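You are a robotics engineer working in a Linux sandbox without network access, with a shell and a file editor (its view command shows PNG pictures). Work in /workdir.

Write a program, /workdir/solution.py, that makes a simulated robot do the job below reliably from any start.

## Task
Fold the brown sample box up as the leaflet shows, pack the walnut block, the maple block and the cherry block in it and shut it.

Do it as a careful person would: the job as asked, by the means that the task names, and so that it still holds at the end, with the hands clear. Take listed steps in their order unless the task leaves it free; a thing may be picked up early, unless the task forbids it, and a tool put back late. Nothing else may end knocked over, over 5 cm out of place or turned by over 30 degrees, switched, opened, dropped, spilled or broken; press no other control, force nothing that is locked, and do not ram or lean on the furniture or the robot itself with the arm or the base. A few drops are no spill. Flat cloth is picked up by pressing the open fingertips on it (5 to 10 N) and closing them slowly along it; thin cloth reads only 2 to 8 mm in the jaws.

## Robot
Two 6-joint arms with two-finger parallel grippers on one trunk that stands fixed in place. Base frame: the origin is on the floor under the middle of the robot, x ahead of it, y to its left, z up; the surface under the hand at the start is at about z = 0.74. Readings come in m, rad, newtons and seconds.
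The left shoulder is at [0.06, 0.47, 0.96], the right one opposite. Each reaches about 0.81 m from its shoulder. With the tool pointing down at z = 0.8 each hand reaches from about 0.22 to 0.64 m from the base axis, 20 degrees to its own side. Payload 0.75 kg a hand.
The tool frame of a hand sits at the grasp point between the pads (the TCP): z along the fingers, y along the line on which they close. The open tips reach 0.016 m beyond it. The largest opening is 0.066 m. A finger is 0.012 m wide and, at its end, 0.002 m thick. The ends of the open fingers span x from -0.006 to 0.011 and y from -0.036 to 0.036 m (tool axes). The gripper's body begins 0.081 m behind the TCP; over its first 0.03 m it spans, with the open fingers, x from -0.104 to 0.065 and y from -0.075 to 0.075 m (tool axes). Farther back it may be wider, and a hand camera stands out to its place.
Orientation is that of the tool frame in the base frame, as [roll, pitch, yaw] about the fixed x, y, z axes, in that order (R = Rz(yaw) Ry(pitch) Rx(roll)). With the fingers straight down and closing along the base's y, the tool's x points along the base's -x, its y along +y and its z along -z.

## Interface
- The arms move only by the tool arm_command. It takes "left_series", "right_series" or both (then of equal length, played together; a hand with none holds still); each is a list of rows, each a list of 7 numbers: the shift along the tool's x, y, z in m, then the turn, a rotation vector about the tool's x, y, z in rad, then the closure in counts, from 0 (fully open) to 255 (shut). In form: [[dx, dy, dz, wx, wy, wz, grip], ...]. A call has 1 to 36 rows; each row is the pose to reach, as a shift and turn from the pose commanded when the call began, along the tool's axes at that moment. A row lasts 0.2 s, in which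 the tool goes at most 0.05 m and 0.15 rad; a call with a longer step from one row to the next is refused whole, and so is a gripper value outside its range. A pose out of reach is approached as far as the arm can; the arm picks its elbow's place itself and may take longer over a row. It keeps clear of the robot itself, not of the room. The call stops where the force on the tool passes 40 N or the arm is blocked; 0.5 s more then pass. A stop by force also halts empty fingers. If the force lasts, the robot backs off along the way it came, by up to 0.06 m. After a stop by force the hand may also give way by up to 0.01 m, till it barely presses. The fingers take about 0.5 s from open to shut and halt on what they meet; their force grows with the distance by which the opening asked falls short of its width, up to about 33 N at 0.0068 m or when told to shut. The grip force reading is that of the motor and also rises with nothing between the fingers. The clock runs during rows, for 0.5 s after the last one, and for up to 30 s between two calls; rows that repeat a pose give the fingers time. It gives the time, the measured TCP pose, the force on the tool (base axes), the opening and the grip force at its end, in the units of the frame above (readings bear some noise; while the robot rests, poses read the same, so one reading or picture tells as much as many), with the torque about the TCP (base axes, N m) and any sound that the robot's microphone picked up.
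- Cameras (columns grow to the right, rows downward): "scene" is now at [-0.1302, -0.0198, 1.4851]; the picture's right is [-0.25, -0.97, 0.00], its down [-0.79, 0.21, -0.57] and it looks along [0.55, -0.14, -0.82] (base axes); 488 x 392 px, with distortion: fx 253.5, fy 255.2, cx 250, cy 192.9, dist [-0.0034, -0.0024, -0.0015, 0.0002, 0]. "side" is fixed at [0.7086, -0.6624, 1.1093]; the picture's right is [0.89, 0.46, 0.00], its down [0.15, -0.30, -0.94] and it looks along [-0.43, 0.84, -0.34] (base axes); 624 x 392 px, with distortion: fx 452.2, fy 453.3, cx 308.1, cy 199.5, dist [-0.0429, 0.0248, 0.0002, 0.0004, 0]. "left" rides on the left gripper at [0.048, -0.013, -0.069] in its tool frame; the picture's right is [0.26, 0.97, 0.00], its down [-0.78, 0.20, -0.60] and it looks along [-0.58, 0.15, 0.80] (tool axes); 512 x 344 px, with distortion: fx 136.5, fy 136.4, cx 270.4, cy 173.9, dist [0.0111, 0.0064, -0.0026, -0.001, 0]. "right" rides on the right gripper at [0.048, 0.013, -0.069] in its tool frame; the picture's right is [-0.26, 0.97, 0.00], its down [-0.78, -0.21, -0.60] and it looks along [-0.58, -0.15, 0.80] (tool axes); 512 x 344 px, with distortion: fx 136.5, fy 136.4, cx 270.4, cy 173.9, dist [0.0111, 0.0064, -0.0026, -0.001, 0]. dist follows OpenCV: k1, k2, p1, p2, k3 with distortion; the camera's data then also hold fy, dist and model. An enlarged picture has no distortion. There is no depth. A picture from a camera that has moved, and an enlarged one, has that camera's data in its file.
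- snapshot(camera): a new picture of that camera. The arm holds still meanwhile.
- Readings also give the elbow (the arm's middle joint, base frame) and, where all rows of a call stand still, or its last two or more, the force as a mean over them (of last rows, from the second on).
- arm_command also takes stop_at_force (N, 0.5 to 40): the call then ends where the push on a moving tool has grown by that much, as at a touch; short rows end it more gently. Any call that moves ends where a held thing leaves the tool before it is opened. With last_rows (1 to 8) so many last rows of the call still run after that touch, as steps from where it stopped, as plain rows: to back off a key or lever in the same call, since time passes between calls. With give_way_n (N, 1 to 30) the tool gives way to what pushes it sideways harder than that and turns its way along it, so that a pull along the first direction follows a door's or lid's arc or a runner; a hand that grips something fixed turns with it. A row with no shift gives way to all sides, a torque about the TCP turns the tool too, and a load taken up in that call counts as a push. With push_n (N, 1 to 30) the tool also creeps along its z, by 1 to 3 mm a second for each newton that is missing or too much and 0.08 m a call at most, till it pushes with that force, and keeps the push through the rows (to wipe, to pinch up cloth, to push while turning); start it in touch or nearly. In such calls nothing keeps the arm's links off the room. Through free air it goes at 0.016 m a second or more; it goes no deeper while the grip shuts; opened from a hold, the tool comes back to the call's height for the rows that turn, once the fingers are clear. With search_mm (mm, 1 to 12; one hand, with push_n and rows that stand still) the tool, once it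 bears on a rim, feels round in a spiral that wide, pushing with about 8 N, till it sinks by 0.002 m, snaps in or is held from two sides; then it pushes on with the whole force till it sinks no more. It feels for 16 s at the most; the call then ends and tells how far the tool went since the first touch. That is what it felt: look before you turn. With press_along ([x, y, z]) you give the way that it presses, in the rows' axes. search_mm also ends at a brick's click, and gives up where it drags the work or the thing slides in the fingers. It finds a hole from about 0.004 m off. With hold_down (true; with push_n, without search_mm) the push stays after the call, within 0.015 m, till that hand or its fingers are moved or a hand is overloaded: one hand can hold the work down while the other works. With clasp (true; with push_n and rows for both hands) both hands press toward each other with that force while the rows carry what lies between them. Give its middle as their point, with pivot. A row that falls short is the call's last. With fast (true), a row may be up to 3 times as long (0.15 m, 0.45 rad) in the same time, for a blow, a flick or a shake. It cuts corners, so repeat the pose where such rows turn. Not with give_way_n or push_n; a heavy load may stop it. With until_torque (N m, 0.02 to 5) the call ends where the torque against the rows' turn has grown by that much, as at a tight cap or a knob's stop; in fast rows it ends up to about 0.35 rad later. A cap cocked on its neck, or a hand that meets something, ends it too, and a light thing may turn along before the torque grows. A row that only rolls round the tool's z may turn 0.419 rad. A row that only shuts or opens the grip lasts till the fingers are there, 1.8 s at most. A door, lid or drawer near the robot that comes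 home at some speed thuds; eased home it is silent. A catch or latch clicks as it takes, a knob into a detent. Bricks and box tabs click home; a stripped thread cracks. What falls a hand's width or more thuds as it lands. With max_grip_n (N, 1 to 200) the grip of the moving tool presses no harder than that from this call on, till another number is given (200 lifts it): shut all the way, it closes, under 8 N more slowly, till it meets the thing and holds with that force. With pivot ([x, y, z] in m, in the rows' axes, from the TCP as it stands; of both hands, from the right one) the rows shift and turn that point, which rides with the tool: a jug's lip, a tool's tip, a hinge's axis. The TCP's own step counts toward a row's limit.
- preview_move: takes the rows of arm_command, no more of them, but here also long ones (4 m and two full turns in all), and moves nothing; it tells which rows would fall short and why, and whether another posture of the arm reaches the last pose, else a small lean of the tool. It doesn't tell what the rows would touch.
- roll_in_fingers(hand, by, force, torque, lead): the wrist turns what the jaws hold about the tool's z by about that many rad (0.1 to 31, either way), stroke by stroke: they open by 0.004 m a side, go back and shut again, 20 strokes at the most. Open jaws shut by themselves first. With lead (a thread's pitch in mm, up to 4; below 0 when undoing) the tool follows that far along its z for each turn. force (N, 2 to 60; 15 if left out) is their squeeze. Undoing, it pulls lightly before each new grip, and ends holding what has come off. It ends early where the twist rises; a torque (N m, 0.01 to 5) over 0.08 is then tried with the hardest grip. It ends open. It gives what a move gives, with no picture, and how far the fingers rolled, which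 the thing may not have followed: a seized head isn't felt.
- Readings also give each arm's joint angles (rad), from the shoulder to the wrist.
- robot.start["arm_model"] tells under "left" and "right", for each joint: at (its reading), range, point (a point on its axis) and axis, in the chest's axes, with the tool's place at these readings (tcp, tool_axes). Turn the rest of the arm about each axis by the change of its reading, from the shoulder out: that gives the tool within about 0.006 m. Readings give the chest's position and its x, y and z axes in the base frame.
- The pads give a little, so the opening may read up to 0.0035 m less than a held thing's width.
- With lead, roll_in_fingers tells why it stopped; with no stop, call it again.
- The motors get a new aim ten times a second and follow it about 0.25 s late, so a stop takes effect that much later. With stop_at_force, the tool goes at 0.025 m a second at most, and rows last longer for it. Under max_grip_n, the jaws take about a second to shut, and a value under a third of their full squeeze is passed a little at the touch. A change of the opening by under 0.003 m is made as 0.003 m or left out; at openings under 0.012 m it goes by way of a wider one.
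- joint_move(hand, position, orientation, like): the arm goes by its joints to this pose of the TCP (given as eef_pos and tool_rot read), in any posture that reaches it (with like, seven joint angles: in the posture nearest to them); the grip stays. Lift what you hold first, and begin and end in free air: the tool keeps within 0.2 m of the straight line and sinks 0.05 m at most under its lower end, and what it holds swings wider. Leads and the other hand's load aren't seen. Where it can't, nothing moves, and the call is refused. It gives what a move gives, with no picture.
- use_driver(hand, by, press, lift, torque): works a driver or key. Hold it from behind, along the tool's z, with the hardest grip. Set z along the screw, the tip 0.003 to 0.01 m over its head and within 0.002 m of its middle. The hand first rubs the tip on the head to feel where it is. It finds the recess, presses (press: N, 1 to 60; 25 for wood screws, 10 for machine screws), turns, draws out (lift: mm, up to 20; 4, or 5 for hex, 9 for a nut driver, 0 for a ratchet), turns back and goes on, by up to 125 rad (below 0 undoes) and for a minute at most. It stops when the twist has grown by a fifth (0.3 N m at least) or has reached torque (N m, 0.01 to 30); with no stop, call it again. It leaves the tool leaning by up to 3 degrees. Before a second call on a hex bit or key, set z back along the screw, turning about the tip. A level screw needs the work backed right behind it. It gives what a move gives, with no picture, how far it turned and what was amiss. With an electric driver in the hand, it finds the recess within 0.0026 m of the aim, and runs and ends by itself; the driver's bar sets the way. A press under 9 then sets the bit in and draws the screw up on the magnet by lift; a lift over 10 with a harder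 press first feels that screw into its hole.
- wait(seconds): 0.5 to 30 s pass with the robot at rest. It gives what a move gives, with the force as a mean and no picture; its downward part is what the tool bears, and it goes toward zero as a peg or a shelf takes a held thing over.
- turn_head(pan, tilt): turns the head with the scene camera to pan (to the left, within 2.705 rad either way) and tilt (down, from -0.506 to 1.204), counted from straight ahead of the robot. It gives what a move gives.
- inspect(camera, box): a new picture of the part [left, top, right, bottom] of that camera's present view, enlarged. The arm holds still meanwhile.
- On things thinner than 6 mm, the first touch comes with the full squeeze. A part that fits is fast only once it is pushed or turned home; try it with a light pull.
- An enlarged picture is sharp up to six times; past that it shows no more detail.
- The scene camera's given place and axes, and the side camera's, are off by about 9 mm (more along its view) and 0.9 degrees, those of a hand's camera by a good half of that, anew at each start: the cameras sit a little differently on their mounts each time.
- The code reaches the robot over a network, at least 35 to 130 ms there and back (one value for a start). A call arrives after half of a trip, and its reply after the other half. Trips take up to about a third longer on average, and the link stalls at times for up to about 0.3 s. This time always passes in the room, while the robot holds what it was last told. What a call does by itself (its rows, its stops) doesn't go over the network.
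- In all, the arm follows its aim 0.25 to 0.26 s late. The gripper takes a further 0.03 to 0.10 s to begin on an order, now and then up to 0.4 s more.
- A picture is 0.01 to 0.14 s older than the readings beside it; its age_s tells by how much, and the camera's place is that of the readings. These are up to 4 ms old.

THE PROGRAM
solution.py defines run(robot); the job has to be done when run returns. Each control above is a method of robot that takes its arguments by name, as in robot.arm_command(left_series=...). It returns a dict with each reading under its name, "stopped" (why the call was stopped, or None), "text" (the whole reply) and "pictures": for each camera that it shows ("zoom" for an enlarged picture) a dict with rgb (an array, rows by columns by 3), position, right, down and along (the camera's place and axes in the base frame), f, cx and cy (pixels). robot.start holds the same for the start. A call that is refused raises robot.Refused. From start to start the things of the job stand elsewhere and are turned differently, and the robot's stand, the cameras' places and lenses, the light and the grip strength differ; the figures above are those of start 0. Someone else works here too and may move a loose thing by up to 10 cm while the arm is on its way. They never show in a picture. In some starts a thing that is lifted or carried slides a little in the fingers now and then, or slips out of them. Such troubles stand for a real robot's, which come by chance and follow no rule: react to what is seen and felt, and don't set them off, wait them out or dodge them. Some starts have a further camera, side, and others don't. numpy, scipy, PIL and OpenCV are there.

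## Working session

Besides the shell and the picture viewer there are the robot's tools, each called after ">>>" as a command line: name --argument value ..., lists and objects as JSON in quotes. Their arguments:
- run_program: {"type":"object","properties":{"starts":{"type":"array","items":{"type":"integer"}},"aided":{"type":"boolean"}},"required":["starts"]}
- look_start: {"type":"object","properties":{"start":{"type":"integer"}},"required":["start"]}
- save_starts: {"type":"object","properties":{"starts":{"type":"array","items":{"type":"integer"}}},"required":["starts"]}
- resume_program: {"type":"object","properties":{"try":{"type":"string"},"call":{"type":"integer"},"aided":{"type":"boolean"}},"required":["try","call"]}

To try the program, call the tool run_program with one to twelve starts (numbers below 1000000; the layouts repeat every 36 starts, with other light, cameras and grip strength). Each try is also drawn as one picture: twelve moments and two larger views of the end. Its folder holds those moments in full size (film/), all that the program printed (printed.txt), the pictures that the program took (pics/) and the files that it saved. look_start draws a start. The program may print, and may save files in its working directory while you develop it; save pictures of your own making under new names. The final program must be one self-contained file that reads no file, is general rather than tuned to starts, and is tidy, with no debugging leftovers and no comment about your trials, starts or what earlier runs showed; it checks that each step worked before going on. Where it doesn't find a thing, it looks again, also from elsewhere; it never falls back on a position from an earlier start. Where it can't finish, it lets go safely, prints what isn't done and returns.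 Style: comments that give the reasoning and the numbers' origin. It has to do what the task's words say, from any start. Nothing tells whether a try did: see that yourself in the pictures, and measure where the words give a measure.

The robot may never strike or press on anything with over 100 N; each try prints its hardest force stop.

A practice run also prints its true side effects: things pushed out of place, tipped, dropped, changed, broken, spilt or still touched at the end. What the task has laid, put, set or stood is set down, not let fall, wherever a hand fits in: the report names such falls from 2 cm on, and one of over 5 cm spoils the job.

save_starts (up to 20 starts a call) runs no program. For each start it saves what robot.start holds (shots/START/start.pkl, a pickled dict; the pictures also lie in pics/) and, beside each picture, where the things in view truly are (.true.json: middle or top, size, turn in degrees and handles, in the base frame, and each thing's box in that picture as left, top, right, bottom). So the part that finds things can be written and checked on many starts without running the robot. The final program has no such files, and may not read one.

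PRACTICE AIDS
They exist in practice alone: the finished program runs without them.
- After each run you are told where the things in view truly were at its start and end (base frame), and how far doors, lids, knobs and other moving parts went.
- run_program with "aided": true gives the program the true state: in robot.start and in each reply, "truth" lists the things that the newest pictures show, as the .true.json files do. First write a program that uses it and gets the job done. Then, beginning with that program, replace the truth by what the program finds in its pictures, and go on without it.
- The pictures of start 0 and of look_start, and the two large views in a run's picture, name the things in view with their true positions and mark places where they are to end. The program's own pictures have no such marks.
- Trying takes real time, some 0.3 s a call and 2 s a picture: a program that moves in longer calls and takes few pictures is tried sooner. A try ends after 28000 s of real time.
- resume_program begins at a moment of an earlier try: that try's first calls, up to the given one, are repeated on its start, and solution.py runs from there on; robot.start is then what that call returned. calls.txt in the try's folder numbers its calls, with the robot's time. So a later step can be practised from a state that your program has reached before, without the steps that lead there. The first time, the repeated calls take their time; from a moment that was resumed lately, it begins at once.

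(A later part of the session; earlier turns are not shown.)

```bash
cd /workdir && cat src/a_core.py
```

```text
import contextlib
import functools
import itertools
import re

import cv2
import numpy as np
from scipy.optimize import least_squares
from scipy.spatial import ConvexHull, cKDTree
from scipy.spatial.transform import Rotation

MM = 1e-3
TABLE = 0.74
UP = np.array([0, 0, 1.0])


class Setback(Exception):
    """Something unforeseen has happened; the step can be begun again."""


class Trouble(Exception):
    """A step has failed and cannot be put right."""


# ---------------------------------------------------------------- geometry

def unit(v):
    v = np.asarray(v, float)
    return v / (np.linalg.norm(v, axis=-1, keepdims=True) + 1e-12)


def rot(vector):
    return cv2.Rodrigues(np.asarray(vector, float))[0]


def rotvec(R):
    return Rotation.from_matrix(R).as_rotvec()


def rot_y(a):
    c, s = np.cos(a), np.sin(a)
    return np.array([[c, 0, s], [0, 1, 0], [-s, 0, c]])


def rot_z(a):
    c, s = np.cos(a), np.sin(a)
    return np.array([[c, -s, 0], [s, c, 0], [0, 0, 1]])


def pose(p=(0, 0, 0), R=np.eye(3)):
    T = np.eye(4)
    T[:3, :3], T[:3, 3] = R, p
    return T


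def inverse(T):
    return pose(-T[:3, :3].T @ T[:3, 3], T[:3, :3].T)


def twist(x):
    return pose(x[:3], rot(x[3:]))


def untwist(T):
    return np.r_[T[:3, 3], rotvec(T[:3, :3])]


def apply(T, points):
    return np.asarray(points) @ T[:3, :3].T + T[:3, 3]


def moved(T, shift):
    return pose(T[:3, 3] + shift, T[:3, :3])


def blend(A, B, s):
    return pose(A[:3, 3] * (1 - s) + B[:3, 3] * s, A[:3, :3] @ rot(s * rotvec(A[:3, :3].T @ B[:3, :3])))


def apart(A, B):
    """Distance and angle between two poses."""
    return np.linalg.norm(A[:3, 3] - B[:3, 3]), np.linalg.norm(rotvec(A[:3, :3].T @ B[:3, :3]))


def wrap(a, period=2 * np.pi):
    return (a + period / 2) % period - period / 2


def heading(degrees):
    return np.array([np.cos(np.radians(degrees)), np.sin(np.radians(degrees)), 0])


def lean(toward, by, jaws):
    """Tool axes of a hand that points down, is turned by `jaws` from its start
    orientation and then leans its body `by` toward a heading (all in degrees)."""
    return rot(np.radians(by) * heading(toward + 90)) @ rot_z(np.radians(jaws)) @ rot_y(np.pi)


# ---------------------------------------------------------------- the arms

# Link lengths and joint ranges are those of robot.start["arm_model"].
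UPPER_ARM, FOREARM, WRIST_TO_TCP = np.array([0.0596, 0, 0.3]), 0.3, 0.1998
JOINT_LOW = np.array([-3.054, -1.815, 0.035, -3.054, -1.833, -3.054])
JOINT_HIGH = np.array([3.054, 1.222, 3.107, 3.054, 2.199, 3.054])
# All plans place the middle of the fingertips, which lies here in the tool frame.
TIP = pose([0.0025, 0, 0.016])
# Shut jaws read 0 mm, and 2 mm on a single card.
OPEN, EMPTY = 0.066, 0.0008
# N m per rad of the joints' servos, from their sag under the arm's weight.
STIFFNESS = np.array([210, 280, 350, 80, 100, 30])


def cuboid(*spans):
    """Corners of a box that is given by its three spans in mm."""
    return np.array(list(itertools.product(*spans))) * MM


# The deck that carries the arms juts out over the table.
DECK = cuboid((-300, 175), (-700, 700), (780, 835))


def finger_hull(side, width):
    """Corners of a finger in the tip frame, from its profile in the hand camera's pictures."""
    return np.array([[x * half * MM, side * (width / 2 + y * MM), -back * MM]
                     for back, half, inner, outer in ((0, 6, 0, 2), (16, 11.5, 0, 8), (56, 25, 4, 23), (73, 30, 6, 25), (97, 17, 6, 25))
                     for x in (-1, 1) for y in (inner, outer)])


def hand_hulls(width):
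    """Convex parts of a hand in the tip frame: fingers, palm, the two cameras and the wrist."""
    return [finger_hull(1, width), finger_hull(-1, width), cuboid((-20, 20), (-80, 80), (-125, -97)),
            cuboid((0, 66), (-30, 30), (-125, -72)), cuboid((-106, 0), (-24, 24), (-170, -115)),
            cuboid((-40, 40), (-40, 40), (-215, -125))]


class Arm:
    """One arm: its kinematics, its calibration and a model of its soft joints."""

    def __init__(self, name):
        self.name = name
        self.sign = -1 if name == "left" else 1
        self.shoulder = np.array([0.06, -0.47 * self.sign, 0.96])
        self.offsets, self.shift, self.mount = np.zeros(6), np.zeros(3), np.eye(4)
        self.q = self.aim = self.goal = None
        self.width = self.opening = OPEN
        # A joint comes to rest short of its aim by sag + friction * (way it moved).
        # Both grow with the load: columns are 1 and the weight's torque.
        self.sag = np.array([[0, 0], [6, 2.8], [6, 0], [0, 6], [0, 10], [0, 0]]) * 1e-3
        self.friction = np.array([[2.5, 0], [12.5, 1], [9, 0], [5, 0], [5, 0], [3, 0]]) * 1e-3
        self.rests, self.unsure = [], False

    def chain(self, q):
        """TCP pose, Jacobian and (shoulder, elbow, wrist) of the ideal arm."""
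        s = self.sign
        R0 = rot_z(s * q[0])
        R1 = R0 @ rot_y(q[1])
        R2 = R1 @ rot_y(q[2])
        R4 = R2 @ rot_z(s * q[3]) @ rot_y(q[4])
        R5 = R4 @ rot_z(s * q[5])
        elbow = self.shoulder + R1 @ UPPER_ARM
        wrist = elbow + R2[:, 2] * FOREARM
        tcp = wrist + R5[:, 2] * WRIST_TO_TCP
        axes = np.array([s * R0[:, 2], R1[:, 1], R2[:, 1], s * R2[:, 2], R4[:, 1], s * R5[:, 2]])
        points = np.array([self.shoulder, self.shoulder, elbow, wrist, wrist, wrist])
        return pose(tcp, R5), np.vstack([np.cross(axes, tcp - points).T, axes.T]), points[1:4]

    def tip(self, q=None):
        """Where the fingertips truly are at these joint readings."""
        return moved(self.chain((self.q if q is None else q) + self.offsets)[0], self.shift) @ TIP

    def hulls(self):
        """Convex shapes that enclose the arm where it is."""
        shoulder, elbow, wrist = self.chain(self.q + self.offsets)[2]
        link = cuboid(*[(-45, 45)] * 3)
        return [apply(self.tip(), hull) for hull in hand_hulls(self.width)] + [
            np.vstack([link + elbow, link + end]) for end in (shoulder, wrist)]

    def joints_for(self, tip, near=None):
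        """The joint readings that put the fingertips there, or None if there are none."""
        T = moved(tip, -self.shift) @ inverse(TIP)
        wrist = T[:3, 3] - WRIST_TO_TCP * T[:3, 2] - self.shoulder
        out, upper = np.hypot(*wrist[:2]), np.linalg.norm(UPPER_ARM)
        cosine = (wrist @ wrist - upper ** 2 - FOREARM ** 2) / (2 * upper * FOREARM)
        if abs(cosine) > 1:
            return None
        swing, bend, crank = np.arctan2(wrist[1], wrist[0]), np.arccos(cosine), np.arctan2(*UPPER_ARM[::2])
        rise = np.arctan2(out, wrist[2]) - np.arctan2(FOREARM * np.sin(bend), upper + FOREARM * cosine)
        M = (rot_z(swing) @ rot_y(rise + bend)).T @ T[:3, :3]
        s = self.sign
        options = [np.array([s * swing, rise - crank, bend + crank, s * np.arctan2(f * M[1, 2], f * M[0, 2]),
                             f * np.arccos(np.clip(M[2, 2], -1, 1)), s * np.arctan2(f * M[2, 1], -f * M[2, 0])])
                   - self.offsets for f in (1, -1)]
        q = options[0] if near is None else min(options, key=lambda o: np.abs(o - near).sum())
        return q if (q > JOINT_LOW + 0.03).all() and (q < JOINT_HIGH - 0.03).all() else None

    def load(self, q):
        """Rows of (1, torque of the arm's weight) for each joint; the masses are estimates."""
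        T, J, (shoulder, elbow, wrist) = self.chain(q)
        masses = np.array([0.8, 0.73, 0.11, 0.6])
        centres = np.array([shoulder + 0.7 * (elbow - shoulder), elbow + 0.63 * (wrist - elbow),
                            wrist + 0.04 * T[:3, 2], wrist + 0.11 * T[:3, 2] - 0.015 * T[:3, 0]])
        torque = np.zeros(6)
        for j, (point, first) in enumerate([(shoulder, 0), (elbow, 1), (wrist, 2), (wrist, 2), (wrist, 3)], 1):
            torque[j] = J[3:, j] @ np.cross(masses[first:] @ (centres[first:] - point), [0, 0, -9.81])
        return np.column_stack([np.ones(6), torque])

    def play(self, q):
        """Sag and half the width of the friction's dead band at this posture."""
        load = self.load(q)
        return (self.sag * load).sum(1), (self.friction * np.abs(load)).sum(1)

    def learn(self, way):
        """Take in where the joints came to rest after a free move, and refit sag and friction."""
        sag, friction = self.play(self.q)
        self.rests.append((self.q - self.aim, way, self.load(self.q)))
        errors, ways, loads = (np.array(x) for x in zip(*self.rests[-40:]))
        for j in range(6):
            rows = np.abs(ways[:, j]) > 0.99
            load, w = loads[rows, j], ways[rows, j]
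            left = errors[rows, j] - load @ self.sag[j] + w * (np.abs(load) @ self.friction[j])
            A = np.column_stack([np.ones(len(w)), -w])
            change = np.linalg.solve(A.T @ A + 1.5 * np.eye(2), A.T @ left)
            self.sag[j, 0] += change[0]
            self.friction[j, 0] = max(self.friction[j, 0] + change[1], 1e-3)

    def read(self, reply):
        q = np.delete(reply[self.name + "_joint angles"], 2)
        T, J, _ = self.chain(q)
        # The position is read ten times as finely as the angles, so it refines them.
        self.q = q + np.linalg.pinv(J[:3]) @ (reply[self.name + "_eef_pos"] - T[:3, 3])
        self.width = reply[self.name + "_gripper_width"]
        self.force = np.array(reply[self.name + "_ft_force"])

    def aims(self, postures, pushes):
        """The aims that take the joints through these postures, pushing with these forces."""
        way, last, aims = self.way, self.planned, []
        for q, push in zip(postures, pushes):
            # A joint counts as having turned round after 3 mrad; less would only chatter.
            way = np.clip(way + (q - last) / 0.0015, -1, 1)
            sag, friction = self.play(q)
            torque = self.chain(q)[1][:3].T @ push
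            aims.append(np.clip(q - sag + friction * way + torque / STIFFNESS, JOINT_LOW + 0.004, JOINT_HIGH - 0.004))
            last = q
        return aims, way


def rest(arm):
    return pose([0.32, -0.40 * arm.sign, 1.0], lean(0, 0, 0))


class Point:
    """A waypoint: fingertip pose, jaw opening, push in N, and the step per 0.2 s row on the way to it."""

    def __init__(self, tip, opening=None, push=(0, 0, 0), step=0.02, dwell=0, by_joints=False):
        self.tip, self.opening, self.push = tip, opening, np.array(push, float)
        self.step, self.dwell, self.by_joints = step, dwell, by_joints


class Body:
    """The robot's two arms, moved along waypoints in true coordinates."""

    def __init__(self, robot):
        self.robot = robot
        self.left, self.right = self.arms = Arm("left"), Arm("right")
        self.heard = ""
        self.read(robot.start)
        for arm in self.arms:
            self.take_up(arm)

    def read(self, reply):
        self.reply = reply
        for arm in self.arms:
            arm.read(reply)

    @staticmethod
    def rows(arm, points):
        """Posture, opening and push for each row of a path that begins where the arm is."""
        q, opening, push, rows = arm.planned, arm.opening, arm.push, []
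        for point in points:
            start, q_start = arm.tip(q), q
            distance, angle = apart(start, point.tip)
            # Turning about the tips swings the wrist, 0.2 m up, so it counts as a way too.
            count = max(distance / point.step, angle / min(0.11, point.step / 0.1), 1)
            if point.by_joints:
                q_end = arm.joints_for(point.tip)
                if q_end is None:
                    raise Setback(f"the {arm.name} hand cannot reach {point.tip[:3, 3].round(3)}")
                count = max(count, np.abs(q_end - q).max() / 0.13)
            count = int(np.ceil(count))
            new_opening = opening if point.opening is None else point.opening
            for s in np.arange(1, count + 1) / count:
                new = q_start + s * (q_end - q_start) if point.by_joints else arm.joints_for(blend(start, point.tip, s), q)
                if new is None or np.abs(new - q).max() > 1:
                    raise Setback(f"the {arm.name} hand cannot go straight to {point.tip[:3, 3].round(3)}")
                q = new
                rows.append((q, opening + s * (new_opening - opening), push + s * (point.push - push)))
            opening, push = new_opening, point.push
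            rows += rows[-1:] * point.dwell
        return rows

    def move(self, paths, learn=False, **options):
        """Play the paths ({arm: waypoints}) together; raises Setback if they are stopped."""
        plans = {}
        for arm, rows in {arm: self.rows(arm, points) for arm, points in paths.items()}.items():
            postures, openings, pushes = zip(*rows)
            aims, arm.way = arm.aims(postures, pushes)
            plans[arm], arm.push, arm.planned = list(zip(aims, openings)), pushes[-1], postures[-1]
        self.play(plans, options)
        for arm in plans if learn else ():
            if apart(arm.tip(), arm.tip(arm.planned))[0] > 0.012:
                arm.unsure = True
            if not arm.unsure:
                arm.learn(arm.way)

    @staticmethod
    def split(arm, plan):
        """Crossing the dead band may make a row longer than is allowed, so such rows are split."""
        rows, last = [], arm.aim
        for aim, opening in plan:
            distance, angle = apart(arm.chain(last)[0], arm.chain(aim)[0])
            parts = int(max(distance / 0.047, angle / 0.14)) + 1
            rows += [(last + (aim - last) * (k + 1) / parts, opening) for k in range(parts)]
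            last = aim
        return rows

    def play(self, plans, options):
        """Send rows of (joint aims, opening), 36 to a call."""
        plans = {arm: self.split(arm, plan) for arm, plan in plans.items()}
        length = max(map(len, plans.values()))
        plans = {arm: (plan + plan[-1:] * length)[:length] for arm, plan in plans.items()}
        for first in range(0, length, 36):
            gripping = [arm.name for arm in self.arms if arm.opening == 0 and arm.width > EMPTY]
            series = {}
            for arm, plan in plans.items():
                back = inverse(arm.chain(arm.aim)[0])
                series[arm.name + "_series"] = [
                    untwist(back @ arm.chain(aim)[0]).tolist() + [int(round(255 * (1 - opening / OPEN)))]
                    for aim, opening in plan[first:first + 36]]
                arm.aim, arm.opening = plan[:first + 36][-1]
            self.read(self.robot.arm_command(**series, **options))
            self.heard += self.reply["text"]
            stopped = self.reply["stopped"] or ("out of reach" in self.reply["text"] and "out of reach")
            if not stopped:
                continue
            # The robot takes card that touches both fingers for held, and stops when it comes free.
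            loss = re.search(r"row (\d+) \((\w+) hand\): the held thing left", stopped)
            if loss and loss[2] not in gripping:
                row = min(first + int(loss[1]), length - 1)
                remaining = {arm: plans[arm][row:] if arm in plans else [(arm.aim, arm.opening)] for arm in self.arms}
                for arm in self.arms:
                    arm.aim, arm.unsure = arm.q.copy(), True
                return self.play(remaining, options)
            for arm in self.arms:
                self.take_up(arm)
                arm.unsure = True
            raise Setback(stopped)

    def take_up(self, arm):
        """After a stop the robot aims both hands at the poses it measured."""
        arm.aim, arm.planned, arm.push, arm.way = arm.q.copy(), arm.q.copy(), np.zeros(3), np.zeros(6)

    def fix_aim(self, arm, tip):
        """Go by joint_move, the one absolute command, after which the arm's aim is known exactly."""
        q = arm.joints_for(tip)
        T = arm.chain(q)[0]
        self.read(self.robot.joint_move(hand=arm.name, position=T[:3, 3].tolist(), like=np.insert(q, 2, 0).tolist(),
                                        orientation=Rotation.from_matrix(T[:3, :3]).as_euler("xyz").tolist()))
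        self.take_up(arm)
        arm.aim, arm.unsure = q, False
```

```bash
cd /workdir && cat src/b_box.py
```

```text
# ---------------------------------------------------------------- the box

CARD = 3 * MM


def mirrored(half):
    return half + [(-x, y) for x, y in half[::-1]]


def cut():
    """The flat blank as measured in enlarged pictures: for each panel its parent, a point of its
    crease, the heading from there across the panel, and its corners. In mm from the middle
    of the floor, with y toward the lid. Creases lie at half the card's thickness."""
    panels = {
        "floor": (None, (0, 0), 0, mirrored([(81.5, -81.5), (81.5, 81.5)])),
        "front wall": ("floor", (0, -81.5), -90, mirrored([(82.5, -126.5), (82.5, -81.5)])),
        "wall top": ("front wall", (0, -126.5), -90, mirrored([(78.6, -133.3), (78.6, -126.5)])),
        "inner wall": ("wall top", (0, -133.3), -90, mirrored([(76, -176.1), (78.3, -133.3)])),
        "back wall": ("floor", (0, 81.5), 90, mirrored([(82.5, 81.5), (82.5, 126.5)])),
        "lid": ("back wall", (0, 126.5), 90, mirrored([(77.8, 126.5), (77.8, 279.2)])),
        "flap": ("lid", (0, 279.2), 90, mirrored([(72.7, 279.2), (61.2, 316)]))}
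    far = {
        "side": ("floor", (81.5, 0), 0, [(81.5, -78.6), (126.6, -78.6), (126.6, 78.6), (81.5, 78.6)]),
        "front ear": ("side", (104.5, -78.3), -90, [(84.2, -136.7), (114.8, -136.7), (124.7, -116.9), (124.7, -78.3), (84.2, -78.3)]),
        "back ear": ("side", (104.5, 78.3), 90, [(84.2, 78.3), (124.7, 78.3), (124.7, 110.3), (114.8, 130.6), (84.2, 130.6)]),
        "wing": ("lid", (77, 215), 0, [(77, 133.3), (84.2, 134.4), (92.3, 139.8), (102.2, 151.5), (114.4, 172.4), (114.4, 258.4), (77, 272.4)])}
    for name, (parent, (x, y), out, corners) in far.items():
        panels["far " + name] = ("far " + parent if parent in far else parent, (x, y), out, corners)
        panels["near " + name] = ("near " + parent if parent in far else parent, (-x, y), 180 - out, [(-a, b) for a, b in corners[::-1]])
    return panels


PANELS = cut()
FLAT = {name: pose(np.r_[point, 0] * MM, rot_z(np.radians(out))) for name, (_, point, out, _) in PANELS.items()}
CORNERS = {name: apply(inverse(FLAT[name]), np.c_[panel[3], np.zeros(len(panel[3]))] * MM) for name, panel in PANELS.items()}
LID = ("lid", "flap", "far wing", "near wing")
DEPTH = {name: corners[:, 0].max() / MM for name, corners in CORNERS.items()}
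CREASES = list(PANELS)[1:]
HINGES = {name: inverse(FLAT[PANELS[name][0]]) @ FLAT[name] for name in CREASES}
MIDDLE = {name: np.r_[corners.mean(0), 1] for name, corners in CORNERS.items()}
SLABS = {name: np.array([corners - CARD / 2 * UP, corners + CARD / 2 * UP]) for name, corners in CORNERS.items()}


def grid(low, high, step=0.01):
    """Points that cover a rectangle in the xy plane."""
    x, y = np.meshgrid(*(np.linspace(a, b, int((b - a) / step) + 2) for a, b in zip(low[:2], high[:2])))
    return np.column_stack([x.ravel(), y.ravel(), 0 * x.ravel()])


GRIDS = {name: grid(corners.min(0), corners.max(0)) for name, corners in CORNERS.items()}


def cut_edges(name):
    """A panel's edges that are no creases, each as the number of its second corner and its outward normal."""
    creases = [np.eye(4)] + [HINGES[child] for child in CREASES if PANELS[child][0] == name]
    corners = CORNERS[name]
    return [(k, np.cross(unit(corners[k] - corners[k - 1]), UP)[:2]) for k in range(len(corners))
            if all(np.abs(apply(inverse(crease), corners[[k - 1, k]])[:, 0]).max() > MM for crease in creases)]


CUT_EDGES = {name: cut_edges(name) for name in PANELS}


def on_table(x, y, yaw, height=CARD / 2):
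    return pose([x, y, TABLE + height], rot_z(yaw))


def yaw_of(T):
    return np.arctan2(T[1, 0], T[0, 0])


class Box:
    """Where the box's floor lies and how far each crease is folded, in degrees."""

    def __init__(self, place, angles=()):
        self.place = place
        self.angles = {**dict.fromkeys(CREASES, 0.0), **dict(angles)}

    @classmethod
    def of(cls, numbers):
        return cls(on_table(*numbers[:3]), zip(CREASES, numbers[3:]))

    def numbers(self):
        return np.r_[self.place[:2, 3], yaw_of(self.place), [self.angles[name] for name in CREASES]]

    def frames(self):
        """Each panel's frame: on its crease, with x across the panel and z toward the box's inside."""
        frames = {"floor": self.place}
        for name in CREASES:
            frames[name] = frames[PANELS[name][0]] @ HINGES[name] @ pose(R=rot_y(-np.radians(self.angles[name])))
        return frames

    def panel(self, name):
        return self.frames()[name]

    def crease(self, name):
        """The frame that a panel would have if it were not folded."""
        return self.panel(PANELS[name][0]) @ HINGES[name]

    def corners(self, name):
        return apply(self.panel(name), CORNERS[name])

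    def surface(self):
        """Points that cover all panels."""
        return np.vstack([apply(frame, GRIDS[name]) for name, frame in self.frames().items()])

    def at(self, x, y, height=3):
        """The point at x, y mm in the floor's frame and so many mm over the table."""
        return apply(self.place, np.array([x, y, height]) * MM - [0, 0, CARD / 2])

    def lid_ajar(self):
        return 180 - self.angles["back wall"] - self.angles["lid"]

    def away_from(self, other):
        return max(np.linalg.norm(self.at(0, y) - other.at(0, y)) for y in (-130, 270))


def cos_sin(degrees):
    return np.cos(np.radians(degrees)), np.sin(np.radians(degrees))


def turn(crease, degrees):
    """The motion that folds by so many degrees about a crease."""
    return crease @ pose(R=rot_y(-np.radians(degrees))) @ inverse(crease)


def set_after(peak):
    """The angle at which a crease stays after it was bent to `peak` degrees (measured on this card)."""
    return 0.58 * peak - 7


def across(crease, u, z, width, tilt=0, aside=0, flip=1):
    """Fingertip pose with the jaws closing across a crease. The low corner of the outer finger's
    end lies at (u, z) mm from the crease. The hand leans outward by `tilt` degrees and toward
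    the crease's y by `aside`; `flip` says whether the tool's y points outward."""
    c, s = cos_sin(tilt)
    out, down = np.array([c, 0, -s]), np.array([-s, 0, -c])
    R = rot(-np.radians(aside) * out) @ np.column_stack([np.cross(flip * out, down), flip * out, down])
    corner = width / 2 * out + 6 * np.clip(aside / 5, -1, 1) * np.sign(R[1, 0]) * R[:, 0]
    return crease @ pose((np.array([u, 0, z]) - corner) * MM, R)


def outline(place, half):
    """The x and y of points that cover a rectangle about a frame's origin."""
    return apply(place, grid(-np.array(half), half))[:, :2]


def footprint(place):
    """The x and y of points that cover the flat blank."""
    return Box(place).surface()[:, :2]


def gap(a, b):
    return cKDTree(a).query(b)[0].min() if len(a) else np.inf


BLOCKS = ("walnut", "maple", "cherry")
LYING, ON_EDGE = np.array([100, 36, 18]) * MM, np.array([100, 18, 36]) * MM
CUBE = np.array(list(itertools.product((-0.5, 0.5), repeat=3)))


class Block:
    """A block's middle and turn, and its length, width and height as it lies."""

    def __init__(self, place, size=LYING):
        self.place, self.size = place, size

    def at(self, numbers):
        """The same block, at the same height, with this x, y and yaw."""
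        return Block(on_table(*numbers, self.place[2, 3] - TABLE), self.size)

    def on_edge(self):
        return Block(moved(self.place, UP * (ON_EDGE[2] - self.size[2]) / 2), ON_EDGE)

    def covers(self, other):
        """Whether their footprints share more than an error of measurement explains."""
        local = apply(inverse(self.place), np.insert(other.footprint(), 2, 0, 1))
        return (np.abs(local[:, :2]) < self.size[:2] / 2 - 0.005).all(1).any()

    def corners(self):
        return apply(self.place, CUBE * self.size)

    def footprint(self):
        return outline(self.place, self.size / 2)
```

```bash
cd /workdir && cat src/c_vision.py
```

```text
# ---------------------------------------------------------------- pictures

OUTLINE = [(0, -176.1), (27.5, -176.1), (29.5, -179), (60.5, -179), (62.5, -176.1), (76, -176.1), (78.6, -127.1),
           (82.5, -127.1), None,
           (84.2, -127.1), (84.2, -136.7), (114.8, -136.7), (124.7, -116.9), (124.7, -78.6), (126.6, -78.6),
           (126.6, 78.6), (124.7, 78.6), (124.7, 110.3), (114.8, 130.6), (84.2, 130.6), None,
           (77.8, 133.3), (84.2, 134.4), (92.3, 139.8), (102.2, 151.5), (114.4, 172.4), (114.4, 258.4),
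           (77.8, 272.4), (77.8, 279.6), (72.7, 280), (61.2, 316), (0, 316), None,
           (26.9, -77), (26.9, -72.4), (63.3, -72.4), (63.3, -77), (26.9, -77)]


def outline_samples():
    points, normals = [], []
    for a, b in zip(OUTLINE[:-1], OUTLINE[1:]):
        if a is None or b is None or np.hypot(*np.subtract(b, a)) < 6:
            continue
        length, t = np.hypot(*np.subtract(b, a)), unit(np.subtract(b, a))
        count = max(1, int((length - 3) / 4))
        for s, side in itertools.product((np.arange(count) + 0.5) / count, (1, -1)):
            p = a + t * (1.5 + s * (length - 3))
            points.append([side * p[0] * MM, p[1] * MM, CARD / 2])
            normals.append([side * t[1], -t[0], 0])
    return np.array(points), np.array(normals)


RIM, RIM_OUT = outline_samples()


def sample(image, uv):
    grid = np.asarray(uv, np.float32).reshape(len(uv), -1, 2)
    values = cv2.remap(image, grid[..., 0], grid[..., 1], cv2.INTER_LINEAR, borderMode=cv2.BORDER_REPLICATE)
    return values.reshape(uv.shape[:-1] + image.shape[2:])


class View:
    """A picture and the camera that took it."""

    def __init__(self, picture, card=None):
        self.rgb, self.card = picture["rgb"].astype(np.float32), card
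        self.height, self.width = self.rgb.shape[:2]
        self.f = np.array([picture["f"], picture.get("fy", picture["f"])])
        self.centre = np.array([picture["cx"], picture["cy"]])
        self.dist = picture.get("dist")
        u, _, v = np.linalg.svd(np.column_stack([picture["right"], picture["down"], picture["along"]]))
        self.told = self.pose = pose(picture["position"], u @ v)
        self.free = np.ones(self.rgb.shape[:2], np.float32)
        self.warm = cv2.GaussianBlur(self.rgb[..., 0] - self.rgb[..., 2], (0, 0), 0.7)

    def lens(self, points):
        """Pixels of points given in the camera's frame."""
        xy = points[..., :2] / np.maximum(points[..., 2:], 1e-3)
        if self.dist is not None:
            k1, k2, p1, p2, k3 = self.dist
            x, y = np.moveaxis(np.clip(xy, -4, 4), -1, 0)
            r2 = x * x + y * y
            k = 1 + r2 * (k1 + r2 * (k2 + r2 * k3))
            xy = np.stack([x * k + 2 * p1 * x * y + p2 * (r2 + 2 * x * x), y * k + p1 * (r2 + 2 * y * y) + 2 * p2 * x * y], -1)
        return self.centre + self.f * xy

    def pixels(self, points):
        return self.lens(apply(inverse(self.pose), points))

    def meet(self, uv, plane):
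        """Where the rays through these pixels meet a frame's xy plane, leaving out the lens's slight distortion."""
        eye = inverse(plane) @ self.pose
        rays = np.insert((uv - self.centre) / self.f, 2, 1, -1) @ eye[:3, :3].T
        return apply(plane, eye[:3, 3] - rays * eye[2, 3] / rays[..., 2:])

    def inside(self, uv, margin=3):
        return ((uv > margin) & (uv < [self.width - 1 - margin, self.height - 1 - margin])).all(-1)

    def hide(self, corners, margin):
        """Mark the pixels behind a convex thing as of no use."""
        local = apply(inverse(self.pose), corners)
        i, j = np.triu_indices(len(local), 1)
        dense = np.concatenate([local[i] + s * (local[j] - local[i]) for s in np.linspace(0, 1, 7)])
        dense = dense[dense[:, 2] > 0.004]
        if len(dense) > 2:
            hull = cv2.convexHull(np.clip(self.lens(dense), -3000, 3000).astype(np.int32))
            cv2.fillConvexPoly(self.free, hull, 0)
            cv2.polylines(self.free, [hull], True, 0, 2 * margin + 1)


def fit_blank(view, X, reaches=(16, 10, 6, 4, 3, 2, 2)):
    """Refine the flat blank's pose X in a camera's frame from the steps from card to table.
    Returns the pose, its information matrix, and the number and share of the rim's points that fit."""
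    along = np.cross(RIM_OUT, [0, 0, 1.0])
    for reach in reaches:
        uv = view.lens(apply(X, RIM))
        t = unit(view.lens(apply(X, RIM + 1e-4 * along)) - uv)
        n = np.column_stack([t[:, 1], -t[:, 0]])
        n *= np.sign(((view.lens(apply(X, RIM + 1e-4 * RIM_OUT)) - uv) * n).sum(1))[:, None]
        steps = np.arange(-reach - 1, reach + 1.01, 0.5)
        line = uv[:, None] + n[:, None] * steps[:, None]
        warm = sample(view.warm, line)
        drop = (warm[:, :-2] - warm[:, 2:]) * (sample(view.free, line)[:, 1:-1] > 0.99)
        i, k = np.arange(len(uv)), np.clip(drop.argmax(1), 1, drop.shape[1] - 2)
        a, b, c = drop[i, k - 1], drop[i, k], drop[i, k + 1]
        edge = uv + n * (steps[k + 1] + 0.25 * np.clip((a - c) / np.minimum(a - 2 * b + c, -1e-6), -2, 2))[:, None]
        seen = (apply(X, RIM)[:, 2] > 0.02) & view.inside(uv) & (sample(view.free, uv[:, None])[:, 0] > 0.99)
        used = seen & (b > 3)
        if used.sum() < 20:
            return X, np.zeros((6, 6)), 0, 0
        for _ in range(4):
            local = apply(X, RIM)
            miss = ((edge - view.lens(local)) * n).sum(1)
            slope = np.column_stack([((view.lens(local + d) - view.lens(local)) * n).sum(1) / 1e-5 for d in 1e-5 * np.eye(3)])
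            J = np.hstack([slope, np.cross(local, slope)])
            weight = used / (1 + (miss / max(0.4, reach / 4)) ** 2)
            information = J.T @ (J * weight[:, None])
            damping = np.diag([1e4] * 3 + [1e2] * 3) * (reach / 4) ** 2 * (10 if reach > 5 else 1)
            X = twist(np.linalg.solve(information + damping, J.T @ (weight * miss))) @ X
    good = (used & (np.abs(miss) < 1)).sum()
    return X, information, good, good / seen.sum()


def search_blank(view, X):
    """As fit_blank, from a guess that may be some degrees off: first try turns of the camera."""
    best = []
    for a, b in itertools.product(np.radians(np.arange(-10, 10.1, 1.25)), repeat=2):
        Y = pose(R=rot([a, b, 0])) @ X
        local = apply(Y, RIM)
        uv = view.lens(local)
        n = unit(view.lens(apply(Y, RIM + 1e-4 * RIM_OUT)) - uv)
        pair = np.stack([uv - 4 * n, uv + 4 * n], 1)
        seen = (local[:, 2] > 0.02) & view.inside(uv) & (sample(view.free, pair).min(1) > 0.99)
        best.append((np.clip(-np.diff(sample(view.warm, pair))[:, 0], -20, 20) @ seen, a, b))
    fits = [fit_blank(view, pose(R=rot([a, b, 0])) @ X) for _, a, b in sorted(best)[-3:] + [(0, 0, 0)]]
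    return max(fits, key=lambda fit: fit[2] * fit[3])


def table_map(view, xs, ys):
    """The picture redrawn on the table's plane: colours and points, with x down the rows."""
    x, y = np.meshgrid(xs, ys, indexing="ij")
    points = np.stack([x, y, np.full_like(x, TABLE)], -1)
    return sample(view.rgb, view.pixels(points)), points


def overhead(view, middle, half, step):
    """What a camera in the same place would see if it looked straight down: on the table, a pixel is `step` wide everywhere."""
    xs, ys = (m + np.arange(-h, h, step) for m, h in zip(middle, half))
    rgb, points = table_map(view, xs, ys)
    eye, uv = view.pose[:3, 3], view.pixels(points)
    top = View({"rgb": rgb, "f": (eye[2] - TABLE) / step, "cx": (eye[1] - ys[0]) / step, "cy": (eye[0] - xs[0]) / step,
                "position": eye, "right": [0, 1, 0], "down": [1, 0, 0], "along": [0, 0, -1]}, view.card)
    top.free, top.step = np.float32(view.inside(uv) & (sample(view.free, uv) > 0.99)), step
    return top


def find_table_edge(view):
    """The y at which the table ends on the right: the first step in colour that runs all along x."""
    ys = np.arange(-0.28, -0.55, -0.005)
    colours = np.log(table_map(view, np.arange(0.28, 0.56, 0.005), ys)[0] + 5)
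    # The bare top's grain makes steps of up to 0.06, its edge one of over 0.25.
    steps = np.median(np.abs(colours[:, 3:] - colours[:, :-3]).max(-1), 0)
    return ys[np.argmax(np.r_[steps > 0.12, True]) + 2]


def find_leaflet(view):
    """Points round the leaflet, the largest white thing. It faces the robot and leans back by 30 degrees."""
    colours, points = table_map(view, np.arange(0.5, 0.8, 0.003), np.arange(-0.6, 0.7, 0.003))
    white = colours.min(-1)
    _, labels, stats, _ = cv2.connectedComponentsWithStats(np.uint8(white > 0.72 * np.percentile(white, 95)))
    sheet = points[labels == 1 + stats[1:, cv2.CC_STAT_AREA].argmax()]
    foot = pose([sheet[:, 0].min(), 0, TABLE], rot_y(np.radians(-60)))
    # Only its lowest third has the table behind it, and not the pale wall.
    low = view.meet(view.pixels(sheet[ConvexHull(sheet[:, :2]).vertices]), foot)
    return np.vstack([low, low + 0.21 * foot[:3, 0]])


def whitener(information, turn):
    """The matrix that scales a pose's error to unit spread. No pose is trusted to under 0.4 mm and this turn."""
    floor = np.diag([0.0004 ** 2] * 3 + [turn ** 2] * 3)
    return np.linalg.cholesky(np.linalg.inv(0.4 * np.linalg.inv(information + np.eye(6)) + floor)).T


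def calibrate(arms, shots, blank):
    """Fit joint offsets, base shift and camera mount of both arms, and the blank's place,
    to shots of (arm, joints, camera in the tip frame as told, blank in the camera, information)."""
    spread = np.r_[np.tile(np.r_[[0.012, 0.012, 0.015, 0.04, 0.04, 0.04], [0.006] * 3, [0.005] * 3, [0.008] * 3], 2), 0.03, 0.03, 0.1]
    roots = [whitener(shot[4], 0.0015) for shot in shots]

    def take(x):
        x = x * spread
        for arm, part in zip(arms, (x[:15], x[15:30])):
            arm.offsets, arm.shift, arm.mount = part[:6], part[6:9], twist(part[9:])
        return on_table(*(blank + x[30:]))

    def misses(x):
        B = take(x)
        return np.concatenate([x] + [root @ untwist(X @ inverse(B) @ arm.tip(q) @ camera @ arm.mount)
                                     for root, (arm, q, camera, X, _) in zip(roots, shots)])

    fit = least_squares(misses, np.zeros(33), method="lm")
    return take(fit.x), np.sqrt((fit.fun[33:].reshape(-1, 6) ** 2).mean(1))


def head_error(view, blank):
    """The motion that takes the head's camera from its given place to where it sees the blank as the hands do."""
    X, information, count, _ = search_blank(view, inverse(view.told) @ blank)
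    root = whitener(information, 0.0004)
    spread = np.array([0.007, 0.007, 0.012, 0.012, 0.012, 0.012])
    fit = least_squares(lambda x: np.r_[x, root @ untwist(X @ inverse(blank) @ view.told @ twist(x * spread))], np.zeros(6), method="lm")
    return view.told @ twist(fit.x * spread) @ inverse(view.told) if count > 40 else None


# Hand poses that look at the blank from many postures: x, y, z, lean's heading, lean, jaws' turn.
CALIBRATION = [(0.32, 0.22, 0.88, 90, 10, 60), (0.38, 0.10, 0.85, 170, 30, 0), (0.36, 0.0, 0.85, 115, 30, 30),
               (0.33, 0.10, 0.86, 120, 15, -40), (0.30, 0.18, 0.86, -30, 15, -70), (0.40, 0.12, 0.85, 60, 30, -70),
               (0.34, 0.02, 0.84, 120, 25, -130), (0.33, 0.16, 0.86, 70, 45, -90)]


def blur(image, sigma):
    return cv2.GaussianBlur(image, (0, 0), sigma)


def ramp(image, low, high):
    return np.clip((image - low) / (high - low), 0, 1).astype(np.float32)


def paint(view, shapes):
    """Paint convex shapes, given as (corners, channel values), over each other. Drawn twice as fine, for soft edges."""
    image = np.zeros((2 * view.height, 2 * view.width, 2), np.uint8)
    uv = np.int32(np.round(32 * view.pixels(np.vstack([corners for corners, _ in shapes])) + 8))
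    for part, (_, values) in zip(np.split(uv, np.cumsum([len(corners) for corners, _ in shapes])), shapes):
        cv2.fillConvexPoly(image, cv2.convexHull(part), values, shift=4)
    return cv2.resize(image, (view.width, view.height), interpolation=cv2.INTER_AREA).astype(np.float32) / 255


class Match:
    """Fits a model to a picture. `shapes(x)` paints it; `seen` and `weight` have the painting's two channels."""

    def __init__(self, view, shapes, seen, weight):
        self.view, self.shapes, self.seen, self.weight = view, shapes, blur(seen, 1.2), weight

    def miss(self, x):
        return (self.weight * (blur(paint(self.view, self.shapes(x)), 1.2) - self.seen)).ravel()

    def cost(self, x):
        miss = self.miss(x)
        return miss @ miss

    def shows(self, x, share):
        """Whether a fifth of the model is in view, and this share of that looks as it should."""
        painted = paint(self.view, self.shapes(x))[..., 0]
        visible = painted * self.weight[..., 0]
        return visible.sum() > 0.2 * painted.sum() and (visible * self.seen[..., 0]).sum() > share * visible.sum()

    def scan(self, x, k, values):
        """Try these values for one of the parameters."""
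        return min((np.r_[x[:k], value, x[k + 1:]] for value in np.r_[x[k], values]), key=self.cost)

    def refine(self, start, steps, spreads):
        """Gauss-Newton with slopes by differences; the spreads hold back what the picture does not show."""
        free = spreads > 0
        moves, hold, x = np.diag(steps)[free], 10 * (steps[free] / spreads[free]) ** 2, np.zeros(free.sum())
        for _ in range(4):
            J = np.array([self.miss(start + x @ moves + d / 2) - self.miss(start + x @ moves - d / 2) for d in moves])
            rows, first = np.flatnonzero(np.abs(J).max(0) > 0.01), x
            J = J[:, rows]
            for _ in range(4):
                x = x - np.linalg.solve(J @ J.T + np.diag(hold + 0.3), J @ self.miss(start + x @ moves)[rows] + hold * x)
            if np.abs(x - first).max() < 0.7:
                break
        return start + x @ moves

    def search(self, x, turns, reach):
        """Try all places within reach, at these turns; x begins with the model's x, y and yaw."""
        small, best = functools.partial(cv2.resize, dsize=None, fx=1 / 3, fy=1 / 3, interpolation=cv2.INTER_AREA), []
        step = 3 * self.view.step
        border = int(reach / step)
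        gain = np.pad(small((self.weight ** 2 * (2 * self.seen - 1))[..., 0]), border)
        for yaw in x[2] + turns:
            y = np.r_[x[:2], yaw, x[3:]]
            gains = cv2.matchTemplate(gain, small(paint(self.view, self.shapes(y))[..., 0]), cv2.TM_CCORR)
            y[:2] += step * (np.array(np.unravel_index(gains.argmax(), gains.shape)) - border)
            best.append((gains.max(), len(best), y))
        return max(best)[2]


def warmth(view):
    """Log of red over blue, less that of the table, which fills most of each picture. Card has 0.48, white 0.12."""
    rgb = blur(view.rgb, 0.6) + 2
    ratio = np.log(rgb[..., 0] / rgb[..., 2])
    return ratio - np.percentile(ratio[view.free > 0], 25)


def match_box(view, edges=True):
    """The box shows by its outline against the table and, card on card, by the dashes of its corrugated edges."""
    warm, bright = warmth(view), np.log(view.rgb.mean(-1) + 2)
    dashes = ramp(blur(np.abs(bright - blur(bright, 1.5)), 1.0), 0.03, 0.09)
    inner = cv2.erode(np.float32(blur(warm, 2) > 0.3), np.ones((5, 5))) * edges
    eye = view.pose[:3, 3]

    def shapes(x):
        frames, result = Box.of(x).frames(), []
        # Seen from above, the higher panels cover the lower ones.
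        for name in sorted(PANELS, key=lambda name: frames[name][2] @ MIDDLE[name]):
            slab = apply(frames[name], SLABS[name])
            result.append((slab.reshape(-1, 3), (255, 0)))
            toward = (eye - frames[name][:3, 3]) @ frames[name][:3, :2]
            result += [(slab[:, [k - 1, k]].reshape(-1, 3), (255, 255)) for k, out in CUT_EDGES[name] if out @ toward > 0]
        return result

    return Match(view, shapes, np.dstack([ramp(warm, 0.1, 0.42), dashes]), np.dstack([view.free, view.free * inner]))


def fit_folds(match, x, loose):
    """Refine the box's numbers. The loose panels may stand at any angle, others hardly move, and those never bent lie flat."""
    steps = np.r_[0.002, 0.002, 0.012, [1.0 if name in ("back wall", "lid") else 4.0 for name in CREASES]]
    spreads = np.r_[0.02, 0.02, 0.1, [30.0 if name in loose else 1.5 * (angle != 0) for name, angle in zip(CREASES, x[3:])]]
    free, starts = [3 + CREASES.index(name) for name in loose], [x]
    if loose:
        # Panels that hang on each other are hard to find one by one, so they are also tried from their final angles.
        starts.append(x.copy())
        starts[1][[k for k, name in zip(free, loose) if k == free[0] or "ear" not in name]] = 90
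    for n, y in enumerate(starts):
        for k in free[:0:-1] + free:
            y = match.scan(y, k, np.arange(-70 if "ear" in CREASES[k - 3] else 0, 125, 5.0))
        starts[n] = match.refine(y, steps, spreads)
    return min(starts, key=match.cost)


def fit_box(match, box, loose=(), turns=np.arange(-36, 37, 3), reach=0.12):
    """The box within `reach` and these turns (degrees) of where it was, or None if it is not there."""
    x = fit_folds(match, box.numbers(), loose)
    found = match.search(x, np.radians(turns), reach)
    if Box.of(found).away_from(Box.of(x)) > 0.008:
        x = min(x, fit_folds(match, np.r_[found[:3], box.numbers()[3:]], loose), key=match.cost)
    return Box.of(x) if match.shows(x, 0.85) else None


# Mean tones in the head's and the hands' pictures, less those of the card, and the spread of the first.
TONES = {"walnut": (0.1, -0.06, -0.7, 0.04), "maple": (-0.055, -0.065, 0.25, 0.035), "cherry": (0.48, -0.075, -0.4, 0.09),
         "label": (-0.13, -0.21, 0.35, 0.035), "table": (-0.2, -0.32, -0.12, 0.035), "card": (0, 0, -0.1, 0.035),
         "shade": (0.01, -0.01, -0.75, 0.035)}


def tones(view):
    """Logs of red over green, of green over blue, and of the brightness."""
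    logs = np.log(blur(view.rgb, 0.8) + 3)
    return np.dstack([-np.diff(logs), logs.mean(-1)])


def card_tone(view, blank):
    points = view.pixels(apply(blank, RIM - 0.01 * RIM_OUT))[:, None]
    return np.median(sample(tones(view), points)[view.inside(points) & (sample(view.free, points) > 0.99)], 0)


def wood(view, name):
    """How likely each pixel is to show this block."""
    tone = tones(view) - view.card
    odds = np.dstack([np.exp(-0.5 * (((tone - mean) / (spread, 0.04, 0.3)) ** 2).sum(-1)) for *mean, spread in TONES.values()])
    odds = np.float32(odds / (odds.sum(-1, keepdims=True) + 1e-3)) * view.free[..., None]
    # Where two colours meet, they mix into thin lines of a third. A label belongs to the wood around it.
    disc, k = cv2.getStructuringElement(cv2.MORPH_ELLIPSE, (7, 7)), BLOCKS.index(name)
    near = blur(cv2.morphologyEx(odds[..., :3], cv2.MORPH_OPEN, disc), 12)
    likely = odds[..., k] + odds[..., 3] * near[..., k] / (near.sum(-1) + 0.005)
    return cv2.morphologyEx(cv2.morphologyEx(likely, cv2.MORPH_CLOSE, disc), cv2.MORPH_OPEN, disc)


def match_block(view, likely, place, sides):
    """`place(x)` gives the block for the parameters x; `sides` is the chance that no neighbour hides its sides."""
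    def shapes(x):
        corners = place(x).corners()
        return [(corners, (255 * sides, 0)), (corners[1::2], (255, 0))]

    return Match(view, shapes, np.dstack([likely, 0 * likely]), np.dstack([view.free, 0 * likely]))


def spot_block(view, name):
    """A first guess from a view of the whole table: the x and y that show most of the block's colour."""
    likely = blur(wood(view, name), 0.02 / view.step)
    row, column = np.unravel_index(likely.argmax(), likely.shape)
    return view.meet(np.array([column, row]), pose([0, 0, TABLE + LYING[2]]))[:2]


def fit_block(view, name, guesses):
    """A block within 6 cm of the guesses, which differ in the face it lies on; None if there is none."""
    middle = view.meet(view.pixels(guesses[0].place[:3, 3]), pose([0, 0, TABLE]))
    view = overhead(view, middle, (0.12, 0.12), 0.001)
    likely, fits = wood(view, name), []
    for guess in guesses:
        match = match_block(view, likely, guess.at, 0.55)
        x = match.search(np.r_[guess.place[:2, 3], 0], np.radians(np.arange(-90, 90, 7.5)), 0.06)
        x = match.refine(x, np.array([0.002, 0.002, 0.04]), np.array([0.05, 0.05, 1]))
        if match.shows(x, 0.6):
            # The first guess is by far the likeliest.
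            fits.append((match.cost(x) * (1 if guess is guesses[0] else 1.3), len(fits), guess.at(x)))
    return min(fits)[2] if fits else None


def fit_held(view, name, block):
    """A block in the fingers, which may have slid and tilted between them, or None if it does not show."""
    def place(x):
        return Block(block.place @ pose([x[0], 0, x[1]], rot_y(x[2])), block.size)

    match = match_block(view, wood(view, name), place, 1)
    slid = match.scan(np.zeros(3), 0, np.arange(-0.045, 0.046, 0.003))
    starts = [slid, match.scan(slid, 2, np.arange(-0.6, 0.61, 0.06))]
    x = min((match.refine(x, np.array([0.002, 0.002, 0.04]), np.array([0.02, 0.005, 0.1])) for x in starts), key=match.cost)
    return place(x) if match.shows(x, 0.6) else None
```

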